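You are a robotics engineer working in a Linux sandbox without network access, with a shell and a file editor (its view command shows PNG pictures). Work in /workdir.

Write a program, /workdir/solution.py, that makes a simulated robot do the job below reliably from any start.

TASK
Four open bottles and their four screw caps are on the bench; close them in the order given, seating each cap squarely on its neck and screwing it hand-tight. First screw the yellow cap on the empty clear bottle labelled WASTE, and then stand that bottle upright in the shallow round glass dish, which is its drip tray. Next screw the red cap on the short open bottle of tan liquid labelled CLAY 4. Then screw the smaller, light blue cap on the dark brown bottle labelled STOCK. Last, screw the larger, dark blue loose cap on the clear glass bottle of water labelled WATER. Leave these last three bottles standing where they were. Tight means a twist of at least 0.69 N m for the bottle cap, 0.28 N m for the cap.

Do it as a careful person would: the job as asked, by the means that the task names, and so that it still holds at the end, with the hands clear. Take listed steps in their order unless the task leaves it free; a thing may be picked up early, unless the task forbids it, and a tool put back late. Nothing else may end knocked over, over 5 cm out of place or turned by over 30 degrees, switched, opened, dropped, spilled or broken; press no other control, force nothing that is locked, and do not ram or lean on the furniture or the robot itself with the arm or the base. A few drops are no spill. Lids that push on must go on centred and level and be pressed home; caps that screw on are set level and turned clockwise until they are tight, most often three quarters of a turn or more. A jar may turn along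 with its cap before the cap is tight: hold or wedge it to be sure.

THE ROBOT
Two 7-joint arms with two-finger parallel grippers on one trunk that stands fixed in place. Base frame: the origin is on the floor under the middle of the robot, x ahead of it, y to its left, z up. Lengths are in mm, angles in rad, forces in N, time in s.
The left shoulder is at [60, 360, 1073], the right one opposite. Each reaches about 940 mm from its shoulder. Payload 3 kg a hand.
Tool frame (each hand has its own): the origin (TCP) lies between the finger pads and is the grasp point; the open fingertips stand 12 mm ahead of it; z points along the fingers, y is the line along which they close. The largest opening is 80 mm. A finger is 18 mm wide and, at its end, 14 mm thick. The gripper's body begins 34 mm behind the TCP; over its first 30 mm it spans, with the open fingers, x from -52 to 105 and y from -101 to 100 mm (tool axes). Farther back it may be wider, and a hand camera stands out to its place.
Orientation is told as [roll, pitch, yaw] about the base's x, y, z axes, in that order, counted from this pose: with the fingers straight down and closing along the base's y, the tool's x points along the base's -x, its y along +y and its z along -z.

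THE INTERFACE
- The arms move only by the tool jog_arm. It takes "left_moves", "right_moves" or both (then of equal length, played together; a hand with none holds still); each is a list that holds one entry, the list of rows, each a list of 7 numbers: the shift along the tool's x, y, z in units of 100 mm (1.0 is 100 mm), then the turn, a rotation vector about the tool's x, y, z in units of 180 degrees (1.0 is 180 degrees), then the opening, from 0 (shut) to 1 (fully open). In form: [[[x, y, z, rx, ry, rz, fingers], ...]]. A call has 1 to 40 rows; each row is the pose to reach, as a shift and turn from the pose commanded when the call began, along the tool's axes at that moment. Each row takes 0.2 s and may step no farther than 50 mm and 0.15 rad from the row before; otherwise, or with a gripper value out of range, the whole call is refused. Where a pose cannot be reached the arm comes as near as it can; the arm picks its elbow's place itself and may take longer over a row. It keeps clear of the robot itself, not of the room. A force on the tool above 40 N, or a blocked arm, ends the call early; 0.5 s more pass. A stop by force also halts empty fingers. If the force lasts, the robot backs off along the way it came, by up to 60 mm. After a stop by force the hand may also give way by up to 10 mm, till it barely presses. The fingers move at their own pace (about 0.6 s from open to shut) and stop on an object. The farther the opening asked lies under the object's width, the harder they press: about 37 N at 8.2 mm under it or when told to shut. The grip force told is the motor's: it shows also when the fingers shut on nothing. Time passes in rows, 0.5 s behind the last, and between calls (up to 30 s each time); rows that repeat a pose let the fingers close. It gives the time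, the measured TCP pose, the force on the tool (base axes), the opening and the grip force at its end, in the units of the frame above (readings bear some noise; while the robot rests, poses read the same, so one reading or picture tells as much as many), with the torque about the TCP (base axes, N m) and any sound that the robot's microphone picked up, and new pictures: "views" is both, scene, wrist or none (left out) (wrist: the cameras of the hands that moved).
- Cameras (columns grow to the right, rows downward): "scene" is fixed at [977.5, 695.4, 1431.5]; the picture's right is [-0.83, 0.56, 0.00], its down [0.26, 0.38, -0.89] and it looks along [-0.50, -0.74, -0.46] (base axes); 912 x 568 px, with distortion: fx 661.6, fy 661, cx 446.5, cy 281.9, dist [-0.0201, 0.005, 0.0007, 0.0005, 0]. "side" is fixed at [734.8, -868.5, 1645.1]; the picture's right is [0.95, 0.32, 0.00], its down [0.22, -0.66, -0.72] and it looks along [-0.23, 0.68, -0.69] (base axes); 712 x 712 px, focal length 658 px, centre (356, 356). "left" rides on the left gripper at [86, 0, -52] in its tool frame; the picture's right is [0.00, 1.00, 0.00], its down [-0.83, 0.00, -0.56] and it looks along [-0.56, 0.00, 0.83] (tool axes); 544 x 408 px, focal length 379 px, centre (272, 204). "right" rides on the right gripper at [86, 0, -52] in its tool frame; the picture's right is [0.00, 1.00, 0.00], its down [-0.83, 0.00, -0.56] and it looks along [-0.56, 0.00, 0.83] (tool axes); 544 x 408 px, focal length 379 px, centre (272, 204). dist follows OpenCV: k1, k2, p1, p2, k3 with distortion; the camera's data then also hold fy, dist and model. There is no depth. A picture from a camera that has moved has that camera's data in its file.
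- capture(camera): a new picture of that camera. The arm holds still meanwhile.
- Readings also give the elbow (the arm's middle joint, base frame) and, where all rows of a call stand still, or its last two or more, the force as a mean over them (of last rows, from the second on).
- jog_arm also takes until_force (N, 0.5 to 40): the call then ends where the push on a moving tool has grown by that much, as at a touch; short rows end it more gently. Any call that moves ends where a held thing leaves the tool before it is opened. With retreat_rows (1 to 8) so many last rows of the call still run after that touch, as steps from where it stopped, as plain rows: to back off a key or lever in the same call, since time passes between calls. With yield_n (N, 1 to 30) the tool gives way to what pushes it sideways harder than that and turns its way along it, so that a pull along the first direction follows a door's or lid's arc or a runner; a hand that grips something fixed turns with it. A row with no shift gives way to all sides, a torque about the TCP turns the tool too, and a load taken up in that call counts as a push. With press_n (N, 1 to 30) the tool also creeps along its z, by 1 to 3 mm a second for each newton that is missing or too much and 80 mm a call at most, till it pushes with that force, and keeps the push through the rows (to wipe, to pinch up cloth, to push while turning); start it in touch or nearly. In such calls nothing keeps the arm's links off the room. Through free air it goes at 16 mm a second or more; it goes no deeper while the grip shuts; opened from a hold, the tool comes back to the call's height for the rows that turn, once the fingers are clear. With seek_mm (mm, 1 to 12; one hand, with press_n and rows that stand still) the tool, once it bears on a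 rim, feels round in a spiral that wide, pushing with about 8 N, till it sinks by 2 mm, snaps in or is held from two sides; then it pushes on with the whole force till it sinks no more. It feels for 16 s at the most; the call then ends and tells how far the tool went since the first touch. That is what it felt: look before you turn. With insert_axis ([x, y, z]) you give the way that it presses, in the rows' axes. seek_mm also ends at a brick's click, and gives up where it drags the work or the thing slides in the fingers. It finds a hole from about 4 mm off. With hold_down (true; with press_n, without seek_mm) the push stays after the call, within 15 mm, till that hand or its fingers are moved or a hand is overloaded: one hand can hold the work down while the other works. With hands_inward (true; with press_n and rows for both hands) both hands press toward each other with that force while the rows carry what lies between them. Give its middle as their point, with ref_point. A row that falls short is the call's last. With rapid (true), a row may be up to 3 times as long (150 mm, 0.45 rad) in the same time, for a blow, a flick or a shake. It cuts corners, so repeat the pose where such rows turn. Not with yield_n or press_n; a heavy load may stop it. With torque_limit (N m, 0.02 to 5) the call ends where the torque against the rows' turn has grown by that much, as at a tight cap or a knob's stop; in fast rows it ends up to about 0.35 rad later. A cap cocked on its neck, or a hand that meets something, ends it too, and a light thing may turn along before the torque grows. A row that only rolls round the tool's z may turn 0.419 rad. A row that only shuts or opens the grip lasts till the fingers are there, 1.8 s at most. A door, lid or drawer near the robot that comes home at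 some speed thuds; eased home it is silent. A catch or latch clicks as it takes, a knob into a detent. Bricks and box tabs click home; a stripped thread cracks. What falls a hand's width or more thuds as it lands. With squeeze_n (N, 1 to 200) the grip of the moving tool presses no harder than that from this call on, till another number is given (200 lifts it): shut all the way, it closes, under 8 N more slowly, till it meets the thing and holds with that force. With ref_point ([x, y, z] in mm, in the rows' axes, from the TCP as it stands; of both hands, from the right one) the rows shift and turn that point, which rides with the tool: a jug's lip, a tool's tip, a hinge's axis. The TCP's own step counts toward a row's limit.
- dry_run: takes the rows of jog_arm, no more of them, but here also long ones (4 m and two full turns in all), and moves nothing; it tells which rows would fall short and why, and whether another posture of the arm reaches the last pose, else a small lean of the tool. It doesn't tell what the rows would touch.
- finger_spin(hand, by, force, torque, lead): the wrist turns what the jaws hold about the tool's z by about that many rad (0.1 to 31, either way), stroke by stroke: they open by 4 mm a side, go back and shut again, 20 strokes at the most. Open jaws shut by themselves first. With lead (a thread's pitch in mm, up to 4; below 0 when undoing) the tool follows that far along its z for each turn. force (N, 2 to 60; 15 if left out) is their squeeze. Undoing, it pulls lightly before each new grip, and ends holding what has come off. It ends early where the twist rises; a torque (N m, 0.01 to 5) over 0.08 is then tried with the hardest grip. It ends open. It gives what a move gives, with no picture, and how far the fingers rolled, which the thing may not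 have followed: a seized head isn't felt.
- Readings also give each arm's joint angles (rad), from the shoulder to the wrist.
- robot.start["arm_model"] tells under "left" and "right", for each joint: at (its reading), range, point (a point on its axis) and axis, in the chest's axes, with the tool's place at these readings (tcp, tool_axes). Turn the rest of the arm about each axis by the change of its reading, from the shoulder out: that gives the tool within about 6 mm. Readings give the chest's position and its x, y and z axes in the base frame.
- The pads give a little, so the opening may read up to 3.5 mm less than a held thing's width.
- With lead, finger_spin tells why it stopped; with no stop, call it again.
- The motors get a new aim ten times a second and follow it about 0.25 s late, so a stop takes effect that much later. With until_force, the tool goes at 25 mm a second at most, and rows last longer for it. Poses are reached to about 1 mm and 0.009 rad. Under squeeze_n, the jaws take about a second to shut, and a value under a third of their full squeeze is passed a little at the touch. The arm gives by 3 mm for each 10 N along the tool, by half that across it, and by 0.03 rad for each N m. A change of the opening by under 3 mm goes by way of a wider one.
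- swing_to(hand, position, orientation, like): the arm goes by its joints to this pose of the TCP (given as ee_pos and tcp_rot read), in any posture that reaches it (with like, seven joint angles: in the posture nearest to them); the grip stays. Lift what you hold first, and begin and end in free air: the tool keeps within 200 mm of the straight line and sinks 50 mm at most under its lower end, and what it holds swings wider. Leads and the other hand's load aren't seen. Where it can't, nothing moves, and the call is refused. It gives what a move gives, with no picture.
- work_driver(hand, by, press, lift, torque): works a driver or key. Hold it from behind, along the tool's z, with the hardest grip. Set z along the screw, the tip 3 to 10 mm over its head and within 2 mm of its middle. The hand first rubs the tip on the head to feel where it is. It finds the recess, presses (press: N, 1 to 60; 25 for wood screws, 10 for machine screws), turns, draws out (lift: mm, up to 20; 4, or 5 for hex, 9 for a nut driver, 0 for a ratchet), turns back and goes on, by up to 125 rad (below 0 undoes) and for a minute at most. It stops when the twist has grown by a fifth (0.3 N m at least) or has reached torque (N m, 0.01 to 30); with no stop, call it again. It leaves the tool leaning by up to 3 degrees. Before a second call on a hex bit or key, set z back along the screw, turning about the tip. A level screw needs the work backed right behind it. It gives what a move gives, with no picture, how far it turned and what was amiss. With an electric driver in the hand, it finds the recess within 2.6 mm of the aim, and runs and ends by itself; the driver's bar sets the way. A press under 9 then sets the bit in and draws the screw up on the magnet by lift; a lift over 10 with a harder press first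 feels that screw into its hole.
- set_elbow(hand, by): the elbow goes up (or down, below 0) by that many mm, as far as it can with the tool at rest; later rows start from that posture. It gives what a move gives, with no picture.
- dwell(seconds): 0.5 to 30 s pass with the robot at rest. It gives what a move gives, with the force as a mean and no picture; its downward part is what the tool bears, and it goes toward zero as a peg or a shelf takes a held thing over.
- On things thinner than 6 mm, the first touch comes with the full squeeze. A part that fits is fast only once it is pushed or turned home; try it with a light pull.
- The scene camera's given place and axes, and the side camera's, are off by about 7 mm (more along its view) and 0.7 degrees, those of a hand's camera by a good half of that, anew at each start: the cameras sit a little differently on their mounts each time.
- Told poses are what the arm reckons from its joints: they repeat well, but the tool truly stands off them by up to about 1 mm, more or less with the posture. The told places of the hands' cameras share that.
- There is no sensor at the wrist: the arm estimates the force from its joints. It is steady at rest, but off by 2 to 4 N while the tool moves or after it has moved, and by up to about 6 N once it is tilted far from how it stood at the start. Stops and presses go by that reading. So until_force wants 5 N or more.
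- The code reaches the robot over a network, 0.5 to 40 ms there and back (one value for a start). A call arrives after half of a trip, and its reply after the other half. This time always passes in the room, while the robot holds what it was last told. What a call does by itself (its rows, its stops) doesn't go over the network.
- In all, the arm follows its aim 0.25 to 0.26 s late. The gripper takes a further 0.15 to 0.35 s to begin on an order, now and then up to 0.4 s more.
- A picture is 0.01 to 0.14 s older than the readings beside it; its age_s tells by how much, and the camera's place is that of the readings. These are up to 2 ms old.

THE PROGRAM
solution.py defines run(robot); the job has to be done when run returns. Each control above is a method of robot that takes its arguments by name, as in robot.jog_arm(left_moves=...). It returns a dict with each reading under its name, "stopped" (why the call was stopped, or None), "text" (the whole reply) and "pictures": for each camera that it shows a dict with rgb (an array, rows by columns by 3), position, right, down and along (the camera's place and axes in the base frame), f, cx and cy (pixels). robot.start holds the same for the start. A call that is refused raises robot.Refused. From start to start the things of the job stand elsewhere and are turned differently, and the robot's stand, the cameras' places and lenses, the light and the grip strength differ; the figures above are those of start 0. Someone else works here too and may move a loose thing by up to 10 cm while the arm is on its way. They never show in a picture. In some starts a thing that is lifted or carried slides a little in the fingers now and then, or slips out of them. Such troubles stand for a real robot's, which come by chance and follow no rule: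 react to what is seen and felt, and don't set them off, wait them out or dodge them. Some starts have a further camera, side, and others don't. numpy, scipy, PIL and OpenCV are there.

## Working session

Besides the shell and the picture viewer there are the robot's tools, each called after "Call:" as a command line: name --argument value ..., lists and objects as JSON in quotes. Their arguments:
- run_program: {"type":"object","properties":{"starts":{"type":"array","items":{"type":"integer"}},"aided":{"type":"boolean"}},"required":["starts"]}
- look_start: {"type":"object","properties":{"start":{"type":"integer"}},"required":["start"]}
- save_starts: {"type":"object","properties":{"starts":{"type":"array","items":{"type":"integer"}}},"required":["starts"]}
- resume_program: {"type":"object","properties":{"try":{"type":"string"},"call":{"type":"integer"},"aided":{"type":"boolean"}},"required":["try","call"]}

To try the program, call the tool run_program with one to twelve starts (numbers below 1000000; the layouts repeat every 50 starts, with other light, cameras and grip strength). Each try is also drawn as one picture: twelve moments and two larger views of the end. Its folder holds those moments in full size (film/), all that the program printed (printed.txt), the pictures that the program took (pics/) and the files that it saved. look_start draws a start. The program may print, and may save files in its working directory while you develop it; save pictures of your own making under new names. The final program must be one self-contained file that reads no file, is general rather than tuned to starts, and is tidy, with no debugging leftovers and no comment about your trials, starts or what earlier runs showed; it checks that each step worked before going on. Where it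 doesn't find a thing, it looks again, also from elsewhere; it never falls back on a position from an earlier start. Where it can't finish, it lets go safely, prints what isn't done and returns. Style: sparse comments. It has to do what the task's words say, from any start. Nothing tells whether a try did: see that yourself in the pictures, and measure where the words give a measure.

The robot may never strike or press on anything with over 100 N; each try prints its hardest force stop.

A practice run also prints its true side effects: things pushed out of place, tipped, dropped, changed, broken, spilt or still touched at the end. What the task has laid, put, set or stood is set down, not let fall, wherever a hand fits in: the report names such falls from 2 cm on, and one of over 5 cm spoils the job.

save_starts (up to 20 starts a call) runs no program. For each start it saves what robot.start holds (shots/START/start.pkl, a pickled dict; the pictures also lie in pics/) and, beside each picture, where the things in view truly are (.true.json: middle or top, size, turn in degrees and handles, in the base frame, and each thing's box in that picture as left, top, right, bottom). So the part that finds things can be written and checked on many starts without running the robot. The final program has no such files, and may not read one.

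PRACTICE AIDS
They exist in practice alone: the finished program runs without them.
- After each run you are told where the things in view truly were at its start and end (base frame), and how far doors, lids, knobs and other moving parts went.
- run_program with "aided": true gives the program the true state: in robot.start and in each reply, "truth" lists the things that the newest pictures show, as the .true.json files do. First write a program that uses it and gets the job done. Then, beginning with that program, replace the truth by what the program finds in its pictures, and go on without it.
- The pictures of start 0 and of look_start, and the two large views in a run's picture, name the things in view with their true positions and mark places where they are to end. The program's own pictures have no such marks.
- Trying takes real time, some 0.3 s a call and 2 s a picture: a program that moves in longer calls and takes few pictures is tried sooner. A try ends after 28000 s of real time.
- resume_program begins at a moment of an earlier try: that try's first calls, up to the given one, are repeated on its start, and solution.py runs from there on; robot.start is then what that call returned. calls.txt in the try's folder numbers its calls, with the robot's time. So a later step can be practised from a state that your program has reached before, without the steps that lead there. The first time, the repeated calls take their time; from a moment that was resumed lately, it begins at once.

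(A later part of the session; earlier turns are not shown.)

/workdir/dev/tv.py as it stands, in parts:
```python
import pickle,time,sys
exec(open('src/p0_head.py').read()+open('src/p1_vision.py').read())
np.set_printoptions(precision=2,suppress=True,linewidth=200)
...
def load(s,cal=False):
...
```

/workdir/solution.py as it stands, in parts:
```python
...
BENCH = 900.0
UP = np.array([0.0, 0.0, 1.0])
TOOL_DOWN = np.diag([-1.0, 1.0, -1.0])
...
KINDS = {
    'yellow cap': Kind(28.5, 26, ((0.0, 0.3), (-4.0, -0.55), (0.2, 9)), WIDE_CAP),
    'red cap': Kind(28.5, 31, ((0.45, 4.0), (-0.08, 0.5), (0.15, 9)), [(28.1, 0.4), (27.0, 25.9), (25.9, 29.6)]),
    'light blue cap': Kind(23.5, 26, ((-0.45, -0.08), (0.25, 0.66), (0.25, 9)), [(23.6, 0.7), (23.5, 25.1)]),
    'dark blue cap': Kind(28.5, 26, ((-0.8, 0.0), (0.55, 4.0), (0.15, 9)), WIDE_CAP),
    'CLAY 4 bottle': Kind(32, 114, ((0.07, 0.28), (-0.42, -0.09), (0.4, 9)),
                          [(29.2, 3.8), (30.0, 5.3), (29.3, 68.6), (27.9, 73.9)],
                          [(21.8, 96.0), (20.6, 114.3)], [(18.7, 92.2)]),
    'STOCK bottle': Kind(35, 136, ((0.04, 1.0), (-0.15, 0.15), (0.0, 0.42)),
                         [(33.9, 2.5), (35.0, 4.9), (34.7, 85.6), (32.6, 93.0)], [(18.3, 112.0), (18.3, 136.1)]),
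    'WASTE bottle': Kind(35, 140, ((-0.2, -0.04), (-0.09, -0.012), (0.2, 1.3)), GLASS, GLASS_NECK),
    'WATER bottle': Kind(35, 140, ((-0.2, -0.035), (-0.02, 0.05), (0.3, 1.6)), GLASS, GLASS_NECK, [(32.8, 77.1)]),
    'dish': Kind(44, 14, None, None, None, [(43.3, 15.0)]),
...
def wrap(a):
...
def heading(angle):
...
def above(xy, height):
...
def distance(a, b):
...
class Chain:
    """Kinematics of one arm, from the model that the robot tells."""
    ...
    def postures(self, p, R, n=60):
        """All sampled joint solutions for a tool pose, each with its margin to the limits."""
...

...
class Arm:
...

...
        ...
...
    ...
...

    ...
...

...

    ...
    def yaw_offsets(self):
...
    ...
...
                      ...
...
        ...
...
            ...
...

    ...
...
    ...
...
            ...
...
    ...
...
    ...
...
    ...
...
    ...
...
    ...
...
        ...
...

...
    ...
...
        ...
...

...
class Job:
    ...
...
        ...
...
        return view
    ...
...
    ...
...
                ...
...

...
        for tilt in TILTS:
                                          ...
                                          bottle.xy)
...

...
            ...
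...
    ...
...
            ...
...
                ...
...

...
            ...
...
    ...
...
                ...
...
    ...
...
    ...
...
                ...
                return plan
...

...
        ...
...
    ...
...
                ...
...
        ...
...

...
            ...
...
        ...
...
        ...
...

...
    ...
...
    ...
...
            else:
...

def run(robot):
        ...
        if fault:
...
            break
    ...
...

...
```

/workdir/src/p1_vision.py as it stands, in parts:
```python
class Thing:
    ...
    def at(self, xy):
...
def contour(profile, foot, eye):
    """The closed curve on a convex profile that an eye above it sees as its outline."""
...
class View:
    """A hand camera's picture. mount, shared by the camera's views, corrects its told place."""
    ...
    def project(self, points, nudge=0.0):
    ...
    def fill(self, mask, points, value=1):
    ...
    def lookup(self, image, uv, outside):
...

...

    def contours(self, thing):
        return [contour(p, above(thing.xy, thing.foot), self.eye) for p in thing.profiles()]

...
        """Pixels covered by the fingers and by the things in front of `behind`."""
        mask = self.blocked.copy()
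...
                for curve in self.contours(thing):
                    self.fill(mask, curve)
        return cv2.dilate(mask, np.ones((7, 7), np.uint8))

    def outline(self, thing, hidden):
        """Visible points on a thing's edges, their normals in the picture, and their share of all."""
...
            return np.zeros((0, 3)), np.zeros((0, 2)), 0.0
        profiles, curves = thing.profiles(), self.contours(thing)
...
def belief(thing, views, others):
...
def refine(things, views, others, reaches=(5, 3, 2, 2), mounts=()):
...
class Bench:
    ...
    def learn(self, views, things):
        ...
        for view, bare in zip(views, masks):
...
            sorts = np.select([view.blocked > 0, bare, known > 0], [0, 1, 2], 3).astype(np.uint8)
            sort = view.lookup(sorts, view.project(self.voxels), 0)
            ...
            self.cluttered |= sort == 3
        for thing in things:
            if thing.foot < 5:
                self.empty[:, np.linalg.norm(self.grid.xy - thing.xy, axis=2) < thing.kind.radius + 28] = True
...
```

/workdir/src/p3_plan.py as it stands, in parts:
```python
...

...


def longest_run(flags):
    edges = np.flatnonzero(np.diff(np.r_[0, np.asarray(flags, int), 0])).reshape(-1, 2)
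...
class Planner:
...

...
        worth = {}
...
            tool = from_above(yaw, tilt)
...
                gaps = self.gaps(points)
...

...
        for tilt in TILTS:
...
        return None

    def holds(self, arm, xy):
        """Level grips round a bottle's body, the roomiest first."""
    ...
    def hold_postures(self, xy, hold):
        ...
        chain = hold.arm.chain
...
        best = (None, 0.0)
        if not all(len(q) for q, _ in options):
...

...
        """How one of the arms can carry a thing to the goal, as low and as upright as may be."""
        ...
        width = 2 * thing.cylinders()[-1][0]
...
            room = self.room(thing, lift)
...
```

View /workdir/v/m.png

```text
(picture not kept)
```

View /workdir/v/m2.png

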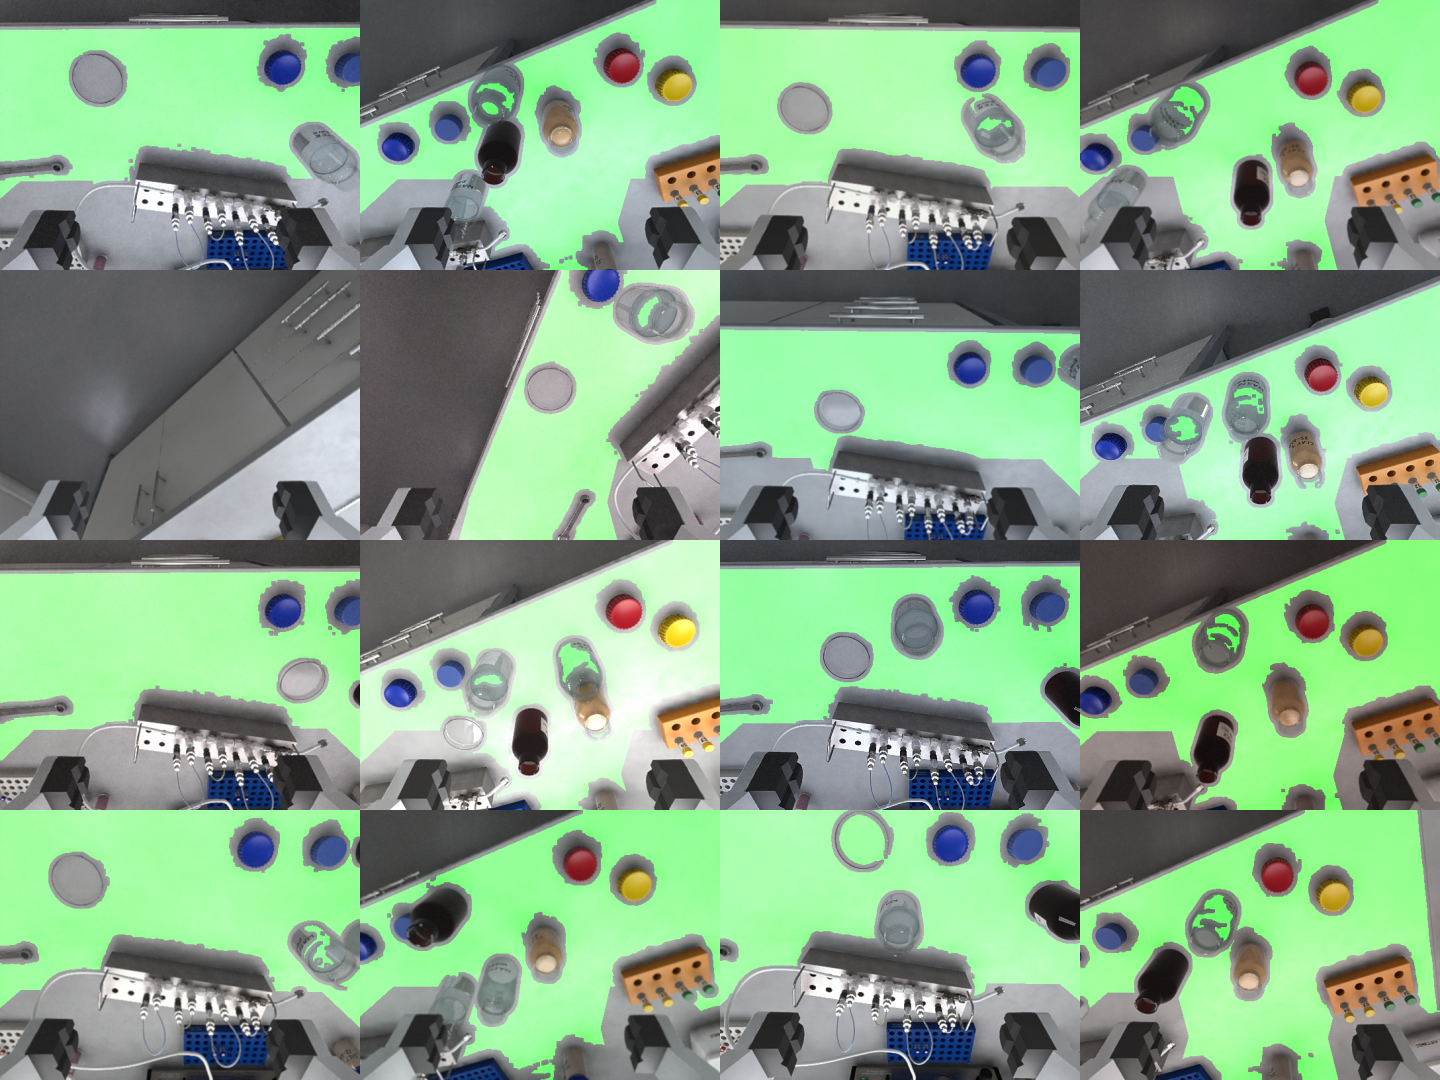

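```bash
cd /workdir && python3 - <<'E'
s=open('src/p1_vision.py').read()
old=s[s.index("            known = cv2.dilate(view.hidden(things)"):s.index("            sorts = np.select")]
new='''            known = np.zeros_like(view.blocked)
            for thing in filter(view.faces, things):
                halo = [(thing.kind.radius + 18, 0), (thing.kind.radius + 6, thing.top - thing.foot)]
                view.fill(known, contour(halo, above(thing.xy, thing.foot), view.eye))
'''
s=s.replace(old,new)
s=s.replace("""    def contours(self, thing):
""","""    def faces(self, thing):
        return (above(thing.xy, thing.top) - self.eye) @ self.told_axes[2] > 45

    def contours(self, thing):
""")
old=s[s.index("        for thing in things:\n            if behind is not None"):s.index("        return cv2.dilate(mask, np.ones((7, 7)")]
new='''        for thing in filter(self.faces, things):
            nearer = distance(thing.xy, self.eye) < distance(behind.xy, self.eye) and thing.foot > behind.foot - 50
            if thing.name != behind.name and thing.kind.body and (nearer or thing.foot > behind.foot):
                for curve in self.contours(thing):
                    self.fill(mask, curve)
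'''
s=s.replace(old,new).replace("def hidden(self, things, behind=None):","def hidden(self, things, behind):").replace("by the things (those in front of `behind`, if given).","by the things in front of `behind`.")
s=s.replace("        if (above(thing.xy, thing.top) - self.eye) @ self.told_axes[2] < 45:\n","        if not self.faces(thing):\n")
open('src/p1_vision.py','w').write(s)

s=open('src/p3_plan.py').read()
s=s.replace("""        way = [hold_pose(xy, hold, hold.standoff, h) for h in (260, 190, 120, hold.height)] + [hold_pose(xy, hold)]
        options = [chain.postures(*pose, 120) for pose in way]
""","""        options = [chain.postures(*pose, 120) for pose in hold_way(xy, hold)]
""")
s=s.replace("""def longest_run(flags):""",'''def hold_way(xy, hold):
    """The poses of a holding hand: high up, where it sees the bottle, down beside it, round it."""
    stations = [(90, 300), (90, 220), (hold.standoff, 205), (hold.standoff, 130), (hold.standoff, hold.height)]
    return [hold_pose(xy, hold, *station) for station in stations] + [hold_pose(xy, hold)]


def longest_run(flags):''')
s=s.replace("""    def holds(self, arm, xy):""",'''    def grip_yaw(self, arm, thing, tilt):
        """The handiest yaw for taking a thing from above, or None."""
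        tcp = above(thing.xy, thing.top - BITE)
        worth = {}
        for offset in arm.yaw_offsets():
            yaw = arm.bearing(thing.xy) + offset
            tool = from_above(yaw, tilt)
            if arm.reaches(tcp, tool) and arm.reaches(above(thing.xy, 160), tool, 8):
                points = hand_points(tcp, tool, 72)
                gaps = self.gaps(points)
                if gaps.min() >= 3.5:
                    worth[yaw] = gaps[gaps < points[:, 2] - BENCH].min(initial=20) - abs(offset)
        return max(worth, key=worth.get, default=None)

    def capping(self, cap, bottle, things):
        """The yaw for taking a cap and the stroke for starting it on the bottle, or None."""
        height = bottle.kind.height
        for tilt in TILTS:
            for arm in sorted(self.arms, key=lambda arm: max(arm.range_to(cap.xy), arm.range_to(bottle.xy))):
                yaw = self.without(things, cap).grip_yaw(arm, cap, tilt)
                stroke = yaw is not None and self.without(things, cap, bottle).stroke(arm, bottle.xy, height, tilt)
                if stroke and stroke.first - stroke.last > 0.8:
                    return yaw, stroke
        return None

    def holds(self, arm, xy):''')
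s=s.replace("def route(self, thing, goal, arms):","def route(self, thing, goal, arms, least_lift=10.0):").replace("for lift in (10.0, 42.0, 160.0):","for lift in (least_lift, 42.0, 160.0):")
open('src/p3_plan.py','w').write(s)
E
cat > src/p4_arm.py <<'E'


CRUISE = 235.0
LOOKOUT = 390.0
PITCH = 4.0
SPRING = 0.3


class Trouble(Exception):
    """A step did not go as it should."""


def euler_angles(tool):
    R = tool @ TOOL_DOWN
    if abs(R[2, 0]) > 0.99999:
        return [0.0, -math.copysign(math.pi / 2, R[2, 0]), math.atan2(-R[0, 1], R[1, 1])]
    return Rot.from_matrix(R).as_euler('xyz').tolist()


class Arm:
    """Moves one arm. readings is shared by both arms; aim is the pose last commanded."""

    def __init__(self, robot, name, readings):
        self.robot, self.name, self.readings = robot, name, readings
        self.side = 1 if name == 'left' else -1
        self.chain = Chain(robot.start['arm_model'][name], robot.start)
        self.mount = np.zeros(6)
        self.aim = self.tcp, self.tool
        self.opening = OPEN
        self.load, self.load_offset = None, None

    def read(self, key):
        return np.array(self.readings[f'{self.name}_{key}'], float)

    @property
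    def tcp(self):
        return self.read('ee_pos')

    @property
    def tool(self):
        return Rot.from_euler('xyz', self.read('tcp_rot')).as_matrix() @ TOOL_DOWN

    @property
    def width(self):
        return float(self.read('gripper_width'))

    def twist(self, xy):
        """The torque on the hand about the upright axis through xy."""
        return float(self.read('moment')[2] + np.cross(self.tcp - above(xy, 0), self.read('ft_force'))[2] / 1000)

    def bearing(self, xy):
        return math.atan2(xy[1] - self.chain.shoulder[1], xy[0] - self.chain.shoulder[0])

    def range_to(self, xy):
        return distance(xy, self.chain.shoulder)

    def polar(self, bearing, reach):
        return self.chain.shoulder[:2] + reach * heading(bearing)

    def yaw_offsets(self):
        """The yaws, counted from the bearing, that the wrist allows."""
        return np.sort(self.side * YAW_STEP * np.arange(-20, 11))

    def reaches(self, tcp, tool, extra=0.0):
        line = tcp - 207 * tool[:, 2] - self.chain.shoulder
        along = line @ tool[:, 2]
        wrist = math.hypot(along, np.linalg.norm(line - along * tool[:, 2]) - 88)
        return WRIST_REACH[0] < wrist < WRIST_REACH[1] + extra

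    def natural(self, tcp, tool):
        q, _ = self.chain.postures(tcp, tool, 240)
        return q[np.argmin(q[:, 2] ** 2 + 0.3 * q[:, 4] ** 2 + 0.1 * q[:, 0] ** 2)] if len(q) else None

    def jog(self, poses, **options):
        origin, axes = self.aim
        rows = [np.r_[(p - origin) @ axes / 100, Rot.from_matrix(axes.T @ R).as_rotvec() / math.pi,
                      self.opening / OPEN].tolist() for p, R in poses]
        reply = self.robot.jog_arm(**{f'{self.name}_moves': [rows]}, **options)
        self.readings.update(reply)
        self.aim = (self.tcp, self.tool) if reply['stopped'] else poses[-1]
        if self.load:
            self.track_load('left the tool' in (reply['stopped'] or ''))
        return reply

    def track_load(self, gone):
        thing, foot = self.load, self.tcp + self.tool @ self.load_offset
        thing.xy, thing.foot = foot[:2], foot[2] - BENCH
        if gone or self.width < 30:
            self.load, thing.foot = None, 0.0
            raise Trouble(f'the {thing.name} slipped out of the fingers')

    def attach(self, thing):
        self.load, self.load_offset = thing, (above(thing.xy, thing.foot) - self.tcp) @ self.tool

    def follow(self, way, step=35.0, turn=0.14, rest=0, **options):
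        """Goes through the poses in straight lines; tells whether it was stopped."""
        poses = [self.aim]
        for p, R in way:
            origin, axes = poses[-1]
            spin = Rot.from_matrix(axes.T @ R).as_rotvec()
            count = max(1, math.ceil(max(np.linalg.norm(p - origin) / step, np.linalg.norm(spin) / turn) - 0.02))
            poses += [(origin + t * (p - origin), axes @ Rot.from_rotvec(t * spin).as_matrix())
                      for t in np.arange(1, count + 1) / count]
        poses = poses[1:] + poses[-1:] * rest
        while poses:
            turned = [Rot.from_matrix(self.aim[1].T @ R).magnitude() > 2.9 for _, R in poses[:40]]
            count = (turned + [True]).index(True)
            if self.jog(poses[:count], **options)['stopped']:
                return True
            poses = poses[count:]
        return False

    def go(self, way, **options):
        """A move through free air, which has to arrive."""
        stopped = self.follow(way, **options)
        askew = Rot.from_matrix(self.tool.T @ self.aim[1]).magnitude()
        if stopped or np.linalg.norm(self.tcp - self.aim[0]) > 12 or askew > 0.1:
            self.aim = self.tcp, self.tool
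            raise Trouble(f'the {self.name} hand did not get through')
        if np.linalg.norm(self.tcp - self.aim[0]) > 1.8 or askew > 0.015:
            self.aim = self.tcp, self.tool
            self.follow(way[-1:], **options)

    def shifted(self, shift):
        return [(self.aim[0] + shift, self.aim[1])]

    def touch_down(self, depth, force=6.0):
        """Lowers the hand gently; tells whether it met something."""
        return self.follow(self.shifted(-depth * UP), step=2.0, until_force=force)

    def within_reach(self, bearing, reach, height, offset, tilt):
        tool = from_above(bearing + offset, tilt)
        while reach > 500 and not self.reaches(above(self.polar(bearing, reach), height), tool, 9):
            reach -= 1
        return above(self.polar(bearing, reach), height), tool

    def station(self):
        """The aim as bearing, reach, height, yaw from the bearing, and tilt."""
        p, R = self.aim
        bearing, wrist = self.bearing(p), self.side * self.read('joint angles')[6]
        offset = wrist + wrap(math.atan2(-R[0, 1], R[1, 1]) - bearing - wrist)
        return np.array([bearing, self.range_to(p), p[2] - BENCH, offset, math.asin(R[2, 0])])

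    def sweep(self, first, last):
        count = math.ceil(max(np.linalg.norm((last - first)[:3] * [first[1], 1, 1]) / 33,
                              math.hypot(last[0] + last[3] - first[0] - first[3], last[4] - first[4]) / 0.13, 0.1))
        return [self.within_reach(*station) for station in np.linspace(first, last, count + 1)[1:]]

    def climb(self, height, xy=None, **options):
        """Goes straight up or down, as far as the arm's reach allows that."""
        first = self.station()
        if xy is not None:
            first[3] += first[0] - self.bearing(xy)
            first[:2] = self.bearing(xy), self.range_to(xy)
        self.go([self.within_reach(*first)] + self.sweep(first, np.r_[first[:2], height, first[3:]]), **options)

    def travel(self, xy, height, yaw, tilt):
        """Goes up, over all that stands on the bench, and down to a pose above it."""
        first = self.station()
        last = np.array([self.bearing(xy), self.range_to(xy), height, yaw - self.bearing(xy), tilt])
        if np.abs((last - first) * [500, 1, 1, 100, 100]).max() < 2:
            return
        stations = [first] + [np.r_[end[:2], CRUISE, end[3:]] for end in (first, last) if end[2] < CRUISE] + [last]
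        self.go([pose for pair in zip(stations, stations[1:]) for pose in self.sweep(*pair)])

    def swing(self, pose, posture):
        self.readings.update(self.robot.swing_to(hand=self.name, position=pose[0].tolist(),
                                                 orientation=euler_angles(pose[1]), like=posture.tolist()))
        self.aim = self.tcp, self.tool
        if np.linalg.norm(self.tcp - pose[0]) > 12:
            raise Trouble(f'the {self.name} arm did not swing round')

    def screw(self, xy, angle, turn=0.14, **options):
        """Turns clockwise about the upright axis through xy, sinking with the thread."""
        origin, axes = self.aim
        lever, way = self.tcp - above(xy, 0), []
        for a in np.linspace(0, angle, math.ceil(abs(angle) / turn) + 1)[1:]:
            spin = Rot.from_rotvec(-a * UP).as_matrix()
            way.append((origin + spin @ lever - lever - PITCH * a / (2 * math.pi) * UP, spin @ axes))
        return self.follow(way, **options)

    def open(self, opening=OPEN):
        self.load, self.opening = None, opening
        self.jog([self.aim])

    def shut(self, width, squeeze=200.0):
        """Shuts the fingers on something that should be this wide."""
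        self.opening = 0.0
        self.jog([self.aim], squeeze_n=squeeze)
        if abs(self.width - width) > 5:
            self.jog([self.aim] * 5)
        if abs(self.width - width) > 5:
            raise Trouble(f'the {self.name} fingers shut to {self.width:.0f} mm, not {width:.0f} mm')

    def look(self):
        picture = self.jog([self.aim] * 2, views='wrist')['pictures'][self.name]
        return View(picture, self.mount, self.tcp, self.tool, self.width)
E
cat > src/p5_scene.py <<'E'


SURE = 0.45


class Scene:
    """Finds the things of the job with the hands' cameras and keeps their places up to date."""

    def __init__(self, arms):
        self.arms = arms
        self.named = {name: Thing(name) for name in KINDS}
        self.things = []
        self.bench = Bench()

    def centre(self):
        return np.mean([thing.xy for thing in self.things] or [(680.0, 0.0)], 0)

    def rest_pose(self, arm):
        x, y = self.centre()
        bearing = math.atan2(y, x) + arm.side * 0.55
        return arm.polar(bearing, 430), LOOKOUT, bearing, 0.0

    def park(self, arm):
        pose = self.rest_pose(arm)
        if distance(arm.tcp, pose[0]) > 60:
            arm.travel(*pose)

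    def make_way(self, arm):
        for other in self.arms:
            if other is not arm:
                self.park(other)

    def overlook(self, xy, variant=0):
        """A picture of the bench round xy; each variant is taken from elsewhere."""
        arms = sorted(self.arms, key=lambda arm: arm.range_to(xy))
        arm = arms[variant % 2] if arms[1].range_to(xy) < 850 else arms[0]
        offset = -arm.side * (0.0, 1.5, -1.5, 3.0)[variant % 4]
        back = 135 * heading(arm.bearing(xy) + offset)
        bearing, reach = arm.bearing(xy - back), np.clip(arm.range_to(xy - back), 340, 680)
        self.make_way(arm)
        arm.travel(arm.polar(bearing, reach), LOOKOUT - (50 if variant else 0), bearing + offset, 0.12)
        return arm.look()

    def reachable(self, xy):
        return min(arm.range_to(xy) for arm in self.arms) < 880

    def discover(self, names, views, least):
        for name in names:
            thing = self.named[name]
            if thing not in self.things:
                xy, score = find(thing, views, self.things, self.reachable)
                if score > least:
                    thing.xy = xy
                    self.things.append(thing)

    def survey(self):
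        """Looks over the bench, outward from what has been found, till all things are known."""
        mounts = [arm.mount for arm in self.arms]
        places = [np.array([x, y], float) for x in range(80, 881, 200) for y in range(-875, 876, 175)]
        places = [xy for xy in places if 400 < min(arm.range_to(xy) for arm in self.arms) < 850]
        batch, views = [np.array([680.0, y]) for y in (420, 240, 60, -60, -240, -440)], []
        for lap in range(7):
            fresh = [self.overlook(xy, lap // 4) for xy in batch]
            views += fresh
            self.things = []
            self.discover([name for name in KINDS if 'cap' in name], views, 0.2)
            refine(self.things, views, self.things, (10, 8, 6, 4, 3, 2), mounts)
            self.things = []
            self.discover(KINDS, views, SURE)
            for view in fresh[::-1]:
                self.discover(KINDS, [view], 0.6)
            refine(self.things, views, self.things, (3, 2), mounts)
            if len(self.things) == len(KINDS):
                return self.study(views)
            places.sort(key=lambda xy: distance(xy, self.centre()) + 300 * min(
                sum(v.lookup(v.blocked, v.project(above(xy, 0)), 1) == 0 for v in views), 2))
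            batch, places = sorted(places[:4], key=lambda xy: xy[1]), places[4:]
        raise Trouble('not found: ' + ', '.join(name for name in KINDS if self.named[name] not in self.things))

    def study(self, views):
        """Close looks from behind and from the side calibrate the cameras and map the bench."""
        close = []
        for arm in self.arms[::-1]:
            ranked = sorted(self.things, key=lambda t: 2 * arm.range_to(t.xy) - sum(a.range_to(t.xy) for a in self.arms))
            self.make_way(arm)
            for k, thing in enumerate(ranked[:5]):
                offset, height = ((1.5, 195), (3.1, 280), (3.1, 195), (2.6, 280), (3.4, 240))[k]
                arm.travel(thing.xy, height, arm.bearing(thing.xy) - arm.side * offset, 0.0)
                close.append(arm.look())
        refine(self.things, views + close, self.things, (16, 12, 8, 6, 4, 3, 2, 2), [arm.mount for arm in self.arms])
        self.bench.learn(views + close, self.things)

    def confirm(self, thing, view, cover=0.3, span=6):
        """Tells whether a view shows a thing about where it is thought to be, and corrects that place."""
        twin = thing.at(thing.xy)
        snap(twin, [view], self.things, span)
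        refine([twin], [view], self.things, (4, 3, 2))
        covered, score = belief(twin, [view], self.things)
        if covered < cover or score < SURE:
            return False
        thing.xy = twin.xy
        return True

    def review(self, *places, span=330.0):
        """Checks the things round these places, and finds those again that have moved."""
        held = [arm.load for arm in self.arms]
        due = [t for t in self.things if t not in held and min(distance(t.xy, xy) for xy in places) < span]
        due.sort(key=lambda thing: -distance(thing.xy, places[0]))
        looks = dict.fromkeys(due, 0)
        while due:
            sought = due[0]
            if looks[sought] > 8:
                raise Trouble(f'the {sought.name} is nowhere to be seen')
            group = np.array([t.xy for t in due if distance(t.xy, sought.xy) < (1 if looks[sought] else 330)])
            aside = 200 * heading(looks[sought] * math.pi / 2) * (looks[sought] > 4)
            view = self.overlook((group.min(0) + group.max(0)) / 2 + aside, max(looks[sought] - 1, 0))
            looks[sought] += 1
            due = [thing for thing in due if not self.confirm(thing, view, 0.5)]
            due = [thing for thing in due if not self.trace(thing, view, 150 if looks[thing] < 3 else 600)]
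            if not due:
                self.bench.learn([view], self.things)

    def trace(self, thing, view, span):
        xy, score = find(thing, [view], self.things, lambda xy: distance(xy, thing.xy) < span and self.reachable(xy))
        if score > 0.6:
            thing.xy = xy
        return score > 0.6
E
cat > src/p6_job.py <<'E'


# Cap, bottle, the twist that counts as tight and the twist aimed at, in N m.
PAIRS = [('yellow cap', 'WASTE bottle', 0.69, 0.95), ('red cap', 'CLAY 4 bottle', 0.69, 0.95),
         ('light blue cap', 'STOCK bottle', 0.28, 0.5), ('dark blue cap', 'WATER bottle', 0.69, 0.95)]
FIRST_TURN = math.radians(220)
PECKS = [np.zeros(2)] + [r * heading(a + 2 * math.pi * k / n)
                         for r, a, n in ((1.3, 0, 6), (2.3, 0.5, 6), (2.6, 0, 6)) for k in range(n)]


def grip_width(thing):
    return 2 * (thing.cap or thing).kind.radius - 2


class Job:
    def __init__(self, robot):
        readings = dict(robot.start)
        self.robot = robot
        self.arms = [Arm(robot, name, readings) for name in ('left', 'right')]
        self.scene = Scene(self.arms)
        self.planner = Planner(self.arms, self.scene.bench)
        self.homes = {}
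        self.holding = None

    def plan(self, *left_out):
        return self.planner.without(self.scene.things, *left_out)

    def hover(self, arm, thing, yaw, tilt):
        """Brings the hand over a thing and measures its place from there."""
        self.scene.make_way(arm)
        arm.travel(thing.xy, max(thing.top + 55, 185), yaw, tilt)
        view = arm.look()
        if not self.scene.confirm(thing, view):
            raise Trouble(f'the {thing.name} is no longer where it was')
        return view

    def grasp(self, arm, thing, yaw, tilt):
        self.hover(arm, thing, yaw, tilt)
        arm.opening = 72.0
        arm.climb(thing.top - BITE, thing.xy, until_force=9)
        arm.shut(grip_width(thing))
        closing = arm.tool[:2, 1]
        thing.xy = thing.xy + closing * (closing @ (arm.tcp[:2] - thing.xy))
        arm.attach(thing)

    def set_down(self, arm, level=0.0):
        """Lowers the load till it stands at this level, and lets go."""
        thing = arm.load
        if thing.foot > level + 22:
            arm.follow(arm.shifted((level + 18 - thing.foot) * UP), until_force=8)
        for _ in range(3):
            if not arm.touch_down(thing.foot - level + 6) or thing.foot < level + 2.5:
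                break
        self.let_go(arm)
        thing.foot = level

    def let_go(self, arm):
        arm.open(72.0)
        arm.climb(max(arm.tcp[2] - BENCH, 185), step=20)

    def lay_aside(self, arm, suits=lambda cap: True, near=None):
        """Puts the cap in the hand on a roomy spot from which it can be taken anew."""
        cap, tilt = arm.load, arm.station()[4]
        for xy in self.plan(cap).spots(cap, cap.xy if near is None else near, 3):
            laid = Thing(cap.name, xy)
            yaw = self.plan(cap).grip_yaw(arm, laid, tilt)
            if yaw is not None and suits(laid):
                self.scene.make_way(arm)
                arm.travel(xy, 185, yaw, tilt)
                arm.climb(cap.kind.height + 25, xy, until_force=9)
                return self.set_down(arm)
        raise Trouble(f'there is no room to lay the {cap.name} down')

    def hand_on(self, cap, bottle):
        """Moves a cap to where the arm that reaches its bottle can take it."""
        for tilt in TILTS:
            for arm in self.arms:
                yaw = self.plan(cap).grip_yaw(arm, cap, tilt)
                if yaw is not None:
                    self.grasp(arm, cap, yaw, tilt)
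                    return self.lay_aside(arm, lambda laid: self.planner.capping(laid, bottle, self.scene.things),
                                          bottle.xy)
        raise Trouble(f'no hand fits round the {cap.name}')

    def put_on(self, cap, bottle):
        """Sets a cap on its bottle and starts it on the thread."""
        self.scene.review(bottle.xy, cap.xy)
        for arm in self.arms:
            if arm.load:
                self.lay_aside(arm)
        plan = self.planner.capping(cap, bottle, self.scene.things)
        if not plan:
            self.hand_on(cap, bottle)
            raise Trouble(f'no arm reaches both the {cap.name} and the {bottle.name}')
        yaw, stroke = plan
        self.grasp(stroke.arm, cap, yaw, stroke.tilt)
        self.seat(stroke, cap, bottle)
        self.start_thread(stroke, cap, bottle)

    def seat(self, stroke, cap, bottle):
        """Lowers the cap over the neck; where it meets the rim, tries a little to the side."""
        arm, rim = stroke.arm, bottle.top
        for pecks in (PECKS[:7], PECKS):
            view = self.hover(arm, bottle, stroke.first, stroke.tilt)
            carried = cap.xy
            if not self.scene.confirm(cap, view, 0.08, 4) or distance(carried, cap.xy) > 2.5:
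                raise Trouble(f'the {cap.name} has slid in the fingers')
            arm.attach(cap)
            arm.go(arm.shifted(np.r_[bottle.xy - cap.xy, rim + 12 - cap.foot]), until_force=9)
            arm.follow(arm.shifted(np.r_[bottle.xy - cap.xy, -7.0]), step=3.0, until_force=6)
            for peck in pecks:
                arm.follow(arm.shifted(np.r_[bottle.xy + peck - cap.xy, 0.0]))
                arm.touch_down(cap.foot - rim + cap.kind.height + 3)
                if cap.foot < rim - 7:
                    return
                arm.follow(arm.shifted(4.0 * UP))
        raise Trouble(f'the {cap.name} does not go over the neck')

    def start_thread(self, stroke, cap, bottle):
        arm, due = stroke.arm, FIRST_TURN
        axis = bottle.xy = cap.xy
        while True:
            angle = min(due, stroke.first - stroke.last)
            arm.follow(arm.shifted(-9 * SPRING * UP), step=1.5)
            if arm.screw(axis, angle):
                raise Trouble(f'the hand met something while turning the {cap.name}')
            arm.follow(arm.shifted((arm.tcp - arm.aim[0]) * UP))
            due -= angle
            if due < 0.35:
                break
            arm.open(72.0)
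            arm.screw(axis, -angle)
            arm.follow(arm.shifted(-PITCH * angle / (2 * math.pi) * UP))
            arm.shut(grip_width(cap))
            arm.attach(cap)
        bottle.cap, bottle.cap_level = cap, cap.foot - bottle.foot
        self.scene.things.remove(cap)
        self.let_go(arm)

    def carry(self, bottle, route, dish=None):
        """Takes a closed bottle by its cap along a route, low over the bench."""
        arm = route.arm
        self.homes.setdefault(bottle, bottle.xy)
        self.grasp(arm, bottle, arm.bearing(bottle.xy) + route.offset, route.tilt)
        height = arm.tcp[2] - BENCH - bottle.foot + route.lift
        way = [arm.within_reach(arm.bearing(xy), arm.range_to(xy), height, route.offset, route.tilt)
               for xy in route.path]
        arm.climb(height, step=8)
        arm.go(way, step=15)
        goal, level = route.path[-1], 0.0
        if dish:
            if not self.scene.confirm(dish, arm.look(), 0.15):
                arm.go(way[::-1], step=15)
                arm.climb(height - route.lift + 10, route.path[0], until_force=9)
                raise Trouble('the dish is no longer where it was')
            goal, level = dish.xy, 1.5
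        if route.lift > 30:
            arm.climb(height - route.lift + 28, goal, until_force=9)
        arm.follow(arm.shifted(np.r_[goal - bottle.xy, 0.0]), step=5)
        self.set_down(arm, level)

    def tighten(self, bottle, least, aimed):
        """One hand holds the bottle while the other turns its cap home."""
        self.scene.review(bottle.xy, span=400)
        plan = self.plan(bottle).tightening(bottle, bottle.xy) or self.move_into_the_clear(bottle)
        hold, stroke = plan
        self.take_hold(bottle, hold)
        self.turn_home(bottle, hold.arm, stroke, least, aimed)
        self.scene.park(stroke.arm)
        self.release_hold()

    def move_into_the_clear(self, bottle):
        planner = self.plan(bottle)
        for xy in planner.spots(bottle, bottle.xy)[:400]:
            plan = planner.tightening(bottle, xy)
            route = plan and planner.route(bottle, xy, self.arms)
            if route:
                self.carry(bottle, route)
                return plan
        raise Trouble(f'the hands find no room round the {bottle.name}')

    def take_hold(self, bottle, hold):
        arm, way = hold.arm, hold_way(bottle.xy, hold)
        self.scene.make_way(arm)
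        self.scene.park(arm)
        arm.open()
        self.holding = arm, way
        arm.swing(way[0], hold.posture[0])
        arm.go(way[1:2])
        if not self.scene.confirm(bottle.at(bottle.xy), arm.look(), 0.15):
            raise Trouble(f'the {bottle.name} is no longer where it was')
        arm.go(way[2:5], until_force=10)
        arm.go(way[5:], step=8, until_force=10)
        arm.shut(2 * bottle.kind.body[1][0])
        closing = arm.tool[:2, 1]
        bottle.xy = bottle.xy + closing * (closing @ (arm.tcp[:2] - bottle.xy))

    def release_hold(self):
        arm, way = self.holding
        arm.open()
        reached = int(np.argmin([np.linalg.norm(p - arm.tcp) for p, _ in way[:5]]))
        if reached == 4:
            arm.go(way[4:5], step=10)
        arm.go(way[reached::-1], step=25)
        xy, height, yaw, tilt = self.scene.rest_pose(arm)
        pose = above(xy, height), from_above(yaw, tilt)
        arm.swing(pose, arm.natural(*pose))
        self.holding = None

    def turn_home(self, bottle, holder, stroke, least, aimed):
        arm, axis = stroke.arm, bottle.xy
        arm.travel(axis, bottle.top + 55, stroke.first, stroke.tilt)
        arm.opening = 72.0
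        arm.climb(bottle.top - BITE, axis, until_force=9)
        total, twist = 0.0, 0.0
        while twist < aimed and total < 4 * math.pi:
            arm.shut(grip_width(bottle))
            arm.follow([arm.aim], rest=4)
            idle, turned = arm.twist(axis) - holder.twist(axis), 0.0
            while twist < aimed and turned < stroke.first - stroke.last - 0.01:
                angle = min(0.14 if twist < 0.25 * least else 0.04, stroke.first - stroke.last - turned)
                if arm.screw(axis, angle, 0.07, rest=2):
                    raise Trouble(f'the hand met something while turning the {bottle.cap.name}')
                turned += angle
                twist = (arm.twist(axis) - holder.twist(axis) - idle) / 2
            total += turned
            bottle.cap_level -= PITCH * turned / (2 * math.pi)
            arm.open(72.0)
            if twist < aimed:
                arm.screw(axis, -turned)
                arm.climb(bottle.top - BITE, axis)
        self.let_go(arm)
        if twist < aimed:
            raise Trouble(f'the {bottle.cap.name} does not get tight')

    def put_back(self, bottle):
        home = self.homes.get(bottle)
        if home is not None and distance(home, bottle.xy) > 6:
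            self.scene.review(bottle.xy, home, span=250)
            route = self.plan(bottle).route(bottle, home, self.arms)
            if not route:
                raise Trouble(f'the way back is blocked for the {bottle.name}')
            self.carry(bottle, route)
            if not self.scene.confirm(bottle, route.arm.look()) or distance(home, bottle.xy) > 12:
                raise Trouble(f'the {bottle.name} does not stand where it was')
        self.homes.pop(bottle, None)

    def stand_in_dish(self, bottle, dish):
        self.scene.review(dish.xy, bottle.xy, (dish.xy + bottle.xy) / 2, span=250)
        route = self.plan(bottle, dish).route(bottle, dish.xy, self.arms, 24.0)
        if not route:
            raise Trouble(f'no arm can carry the {bottle.name} to the dish')
        self.carry(bottle, route, dish)
        view = route.arm.look()
        seen = self.scene.confirm(bottle, view) and self.scene.confirm(dish, view, 0.15)
        if not seen or distance(bottle.xy, dish.xy) > 8:
            raise Trouble(f'the {bottle.name} does not stand in the dish')

    def recover(self):
        """Frees the hands; a cap that is being carried stays in its hand."""
        for arm in self.arms:
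            if self.holding and self.holding[0] is arm:
                continue
            if arm.load and arm.load.kind.neck:
                self.set_down(arm)
            elif not arm.load:
                self.let_go(arm)
            self.scene.park(arm)
        if self.holding:
            self.release_hold()

    def attempt(self, step, *arguments, tries=6):
        """Runs a step till it works; gives what went wrong last, or None."""
        fault = None
        for _ in range(tries):
            try:
                if fault:
                    self.recover()
                step(*arguments)
                return None
            except (Trouble, self.robot.Refused) as error:
                fault = error
        return fault

    def clear_hands(self):
        self.recover()
        for arm in self.arms:
            if arm.load:
                self.lay_aside(arm)
                self.scene.park(arm)

    def steps(self):
        named = self.scene.named
        yield 'find the things', self.scene.survey
        for cap, bottle, least, aimed in PAIRS:
            yield f'put the {cap} on the {bottle}', self.put_on, named[cap], named[bottle]
            yield f'tighten the {cap}', self.tighten, named[bottle], least, aimed
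            if bottle == 'WASTE bottle':
                yield f'stand the {bottle} in the dish', self.stand_in_dish, named[bottle], named['dish']
            else:
                yield f'leave the {bottle} where it was', self.put_back, named[bottle]


def run(robot):
    job = Job(robot)
    steps = list(job.steps())
    while steps:
        fault = job.attempt(*steps[0][1:])
        if fault:
            print(f'Stopped: {fault}.')
            break
        steps.pop(0)
    job.attempt(job.clear_hands, tries=2)
    print('Not done: ' + '; '.join(step[0] for step in steps) if steps else 'All four bottles are closed.')
E
cat > dev/dbg.py <<'E'


# ---- development tracing
import time as _time, pickle as _pickle, traceback as _tb
np.set_printoptions(precision=2, suppress=True, linewidth=220)
_log = open('log.txt', 'w'); _S = {'n': 0, 'views': [], 'truth': {}}
def L(*a):
    print(f"{_S['n']:3d} t={_S.get('t', 0):6.1f}", *a, file=_log, flush=True)
def _f(x):
    if isinstance(x, Thing): return f'{x.name}@{x.xy}^{x.foot:.1f}'
    if isinstance(x, Arm): return x.name
    if isinstance(x, Stroke): return f'Stroke({x.arm.name} tilt {math.degrees(x.tilt):.0f} {math.degrees(x.first):.0f}..{math.degrees(x.last):.0f})'
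    if isinstance(x, Hold): return f'Hold({x.arm.name} az {math.degrees(x.azimuth):.0f} h {x.height} so {x.standoff} q {x.posture[-1]})'
    if isinstance(x, Route): return f'Route({x.arm.name} tilt {math.degrees(x.tilt):.0f} off {math.degrees(x.offset):.0f} lift {x.lift} {x.path[0]}->{x.path[-1]} n{len(x.path)})'
    if isinstance(x, View): return f'view{x.n}'
    if isinstance(x, float): return f'{x:.2f}'
    if isinstance(x, (tuple, list)): return '(' + ', '.join(map(_f, x[:8])) + ')'
    if callable(x): return 'fn'
    return str(x)
def _trace(cls, name, enter=True):
    fn = cls[name] if isinstance(cls, dict) else getattr(cls, name)
    def w(*a, **k):
        b = a if isinstance(cls, dict) else a[1:]
        s = ' '.join(map(_f, b[:1] if name in ('belief', 'find', 'capping') else b))
        if enter: L('>>', name, s)
        try: r = fn(*a, **k)
        except Exception as e:
            if not getattr(e, 'logged', 0):
                e.logged = 1; L('!! TROUBLE', name, repr(e)); print('!!', _S['n'], name, e)
            raise
        if not enter and r is not None: L('  =', name, s, '->', _f(r), _f(b[0]) if name in ('confirm', 'trace') else '')
        return r
    if isinstance(cls, dict): cls[name] = w
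    else: setattr(cls, name, w)
for n in [n for n in vars(Job) if not n.startswith('_') and n not in ('plan', 'steps', 'attempt')]: _trace(Job, n)
for n in ('survey', 'study', 'review', 'overlook'): _trace(Scene, n)
for n in ('confirm', 'trace'): _trace(Scene, n, False)
for n in ('capping', 'tightening', 'route'): _trace(Planner, n, False)
for n in ('belief', 'find'): _trace(globals(), n, False)
_look = Arm.look
def _look2(self):
    v = _look(self); v.n = _S['n']
    job = _S['job']
    _S['views'].append(dict(n=v.n, arm=self.name, pic={k: x for k, x in self.readings['pictures'][self.name].items() if k != 'rgb'}, tcp=self.tcp, tool=self.tool, width=self.width, mount=self.mount.copy(), load=self.load and self.load.name,
        things=[(t.name, t.xy, t.foot, t.cap and t.cap.name, t.cap_level) for t in job.scene.things], truth=self.readings.get('truth')))
    cv2.imwrite(f'view{v.n:03d}.png', np.asarray(self.readings['pictures'][self.name]['rgb'])[..., ::-1])
    return v
Arm.look = _look2
_init = Job.__init__
def _init2(self, robot): _init(self, robot); _S['job'] = self
Job.__init__ = _init2
class _Spy:
    def __init__(s, robot): s.r = robot; s.start = robot.start; s.Refused = robot.Refused
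    def __getattr__(s, name):
        def call(**k):
            t0 = _time.time(); r = getattr(s.r, name)(**k); _S['n'] += 1; _S['t'] = r.get('time_s', 0)
            h = k.get('hand') or ('left' if 'left_moves' in k else 'right'); o = 'left' if h == 'right' else 'right'
            rows = k.get(h + '_moves', [[]])[0]
            g = lambda key, h=h: np.array(r[f'{h}_{key}'])
            opts = {a: b for a, b in k.items() if 'moves' not in a and a not in ('position', 'orientation', 'like', 'hand')}
            extra = f" | other F={g('ft_force', o)} M={g('moment', o)} q={g('joint angles')}" if _S['job'].holding else ''
            snd = [l for l in r['text'].split('\n') if not l.startswith(('left_', 'right_', 'chest', 'time_s')) and 'joints allow' not in l and 'png' not in l and l.strip()]
            L(f"     {name[:3]} {h[0]} {len(rows)} {opts or ''} p={g('ee_pos')} r={np.degrees(g('tcp_rot')).round(1)} F={g('ft_force')} M={g('moment')} w={g('gripper_width')} g={g('grip_force')}{extra} {[x[:110] for x in snd] or ''} ({_time.time() - t0:.1f}s)")
            for t in r.get('truth') or []:
                if t['name'] in ('cap', 'petri dish', 'waste bottle', 'water bottle', 'lab bottle', 'sample bottle', 'bottle cap') and 'views' in k:
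                    key = (t['name'], tuple(t['centre']), t.get('yaw'), t.get('tilt'))
                    if key not in _S['truth']: _S['truth'][key] = 1; L('        TRUE', *key, t.get('foot_top_z'))
            return r
        return call
_run = run
def run(robot):
    t0 = _time.time()
    try: _run(_Spy(robot))
    except Exception: L(_tb.format_exc()); print(_tb.format_exc()[-600:])
    job = _S['job']; L('mounts', [a.mount for a in job.arms]); print('real %.0f s, cpu %.0f s, calls %d, views %d' % (_time.time() - t0, _time.process_time(), _S['n'], len(_S['views'])))
    _pickle.dump(dict(views=_S['views'], top=job.scene.bench.top, height=job.scene.bench.height), open('views.pkl', 'wb'))
E
cat > build.sh <<'E'
#!/bin/bash
cd /workdir; cat src/p[0-9]_*.py > solution.py; for f in "$@"; do cat dev/$f.py >> solution.py; done; python3 -m py_compile solution.py && wc -l solution.py
E
chmod +x build.sh; sed -i 's/^WRIST_REACH = .*/WRIST_REACH = (215.0, 703.0)/' src/p3_plan.py; ./build.sh dbg
```

```text
1490 solution.py
```

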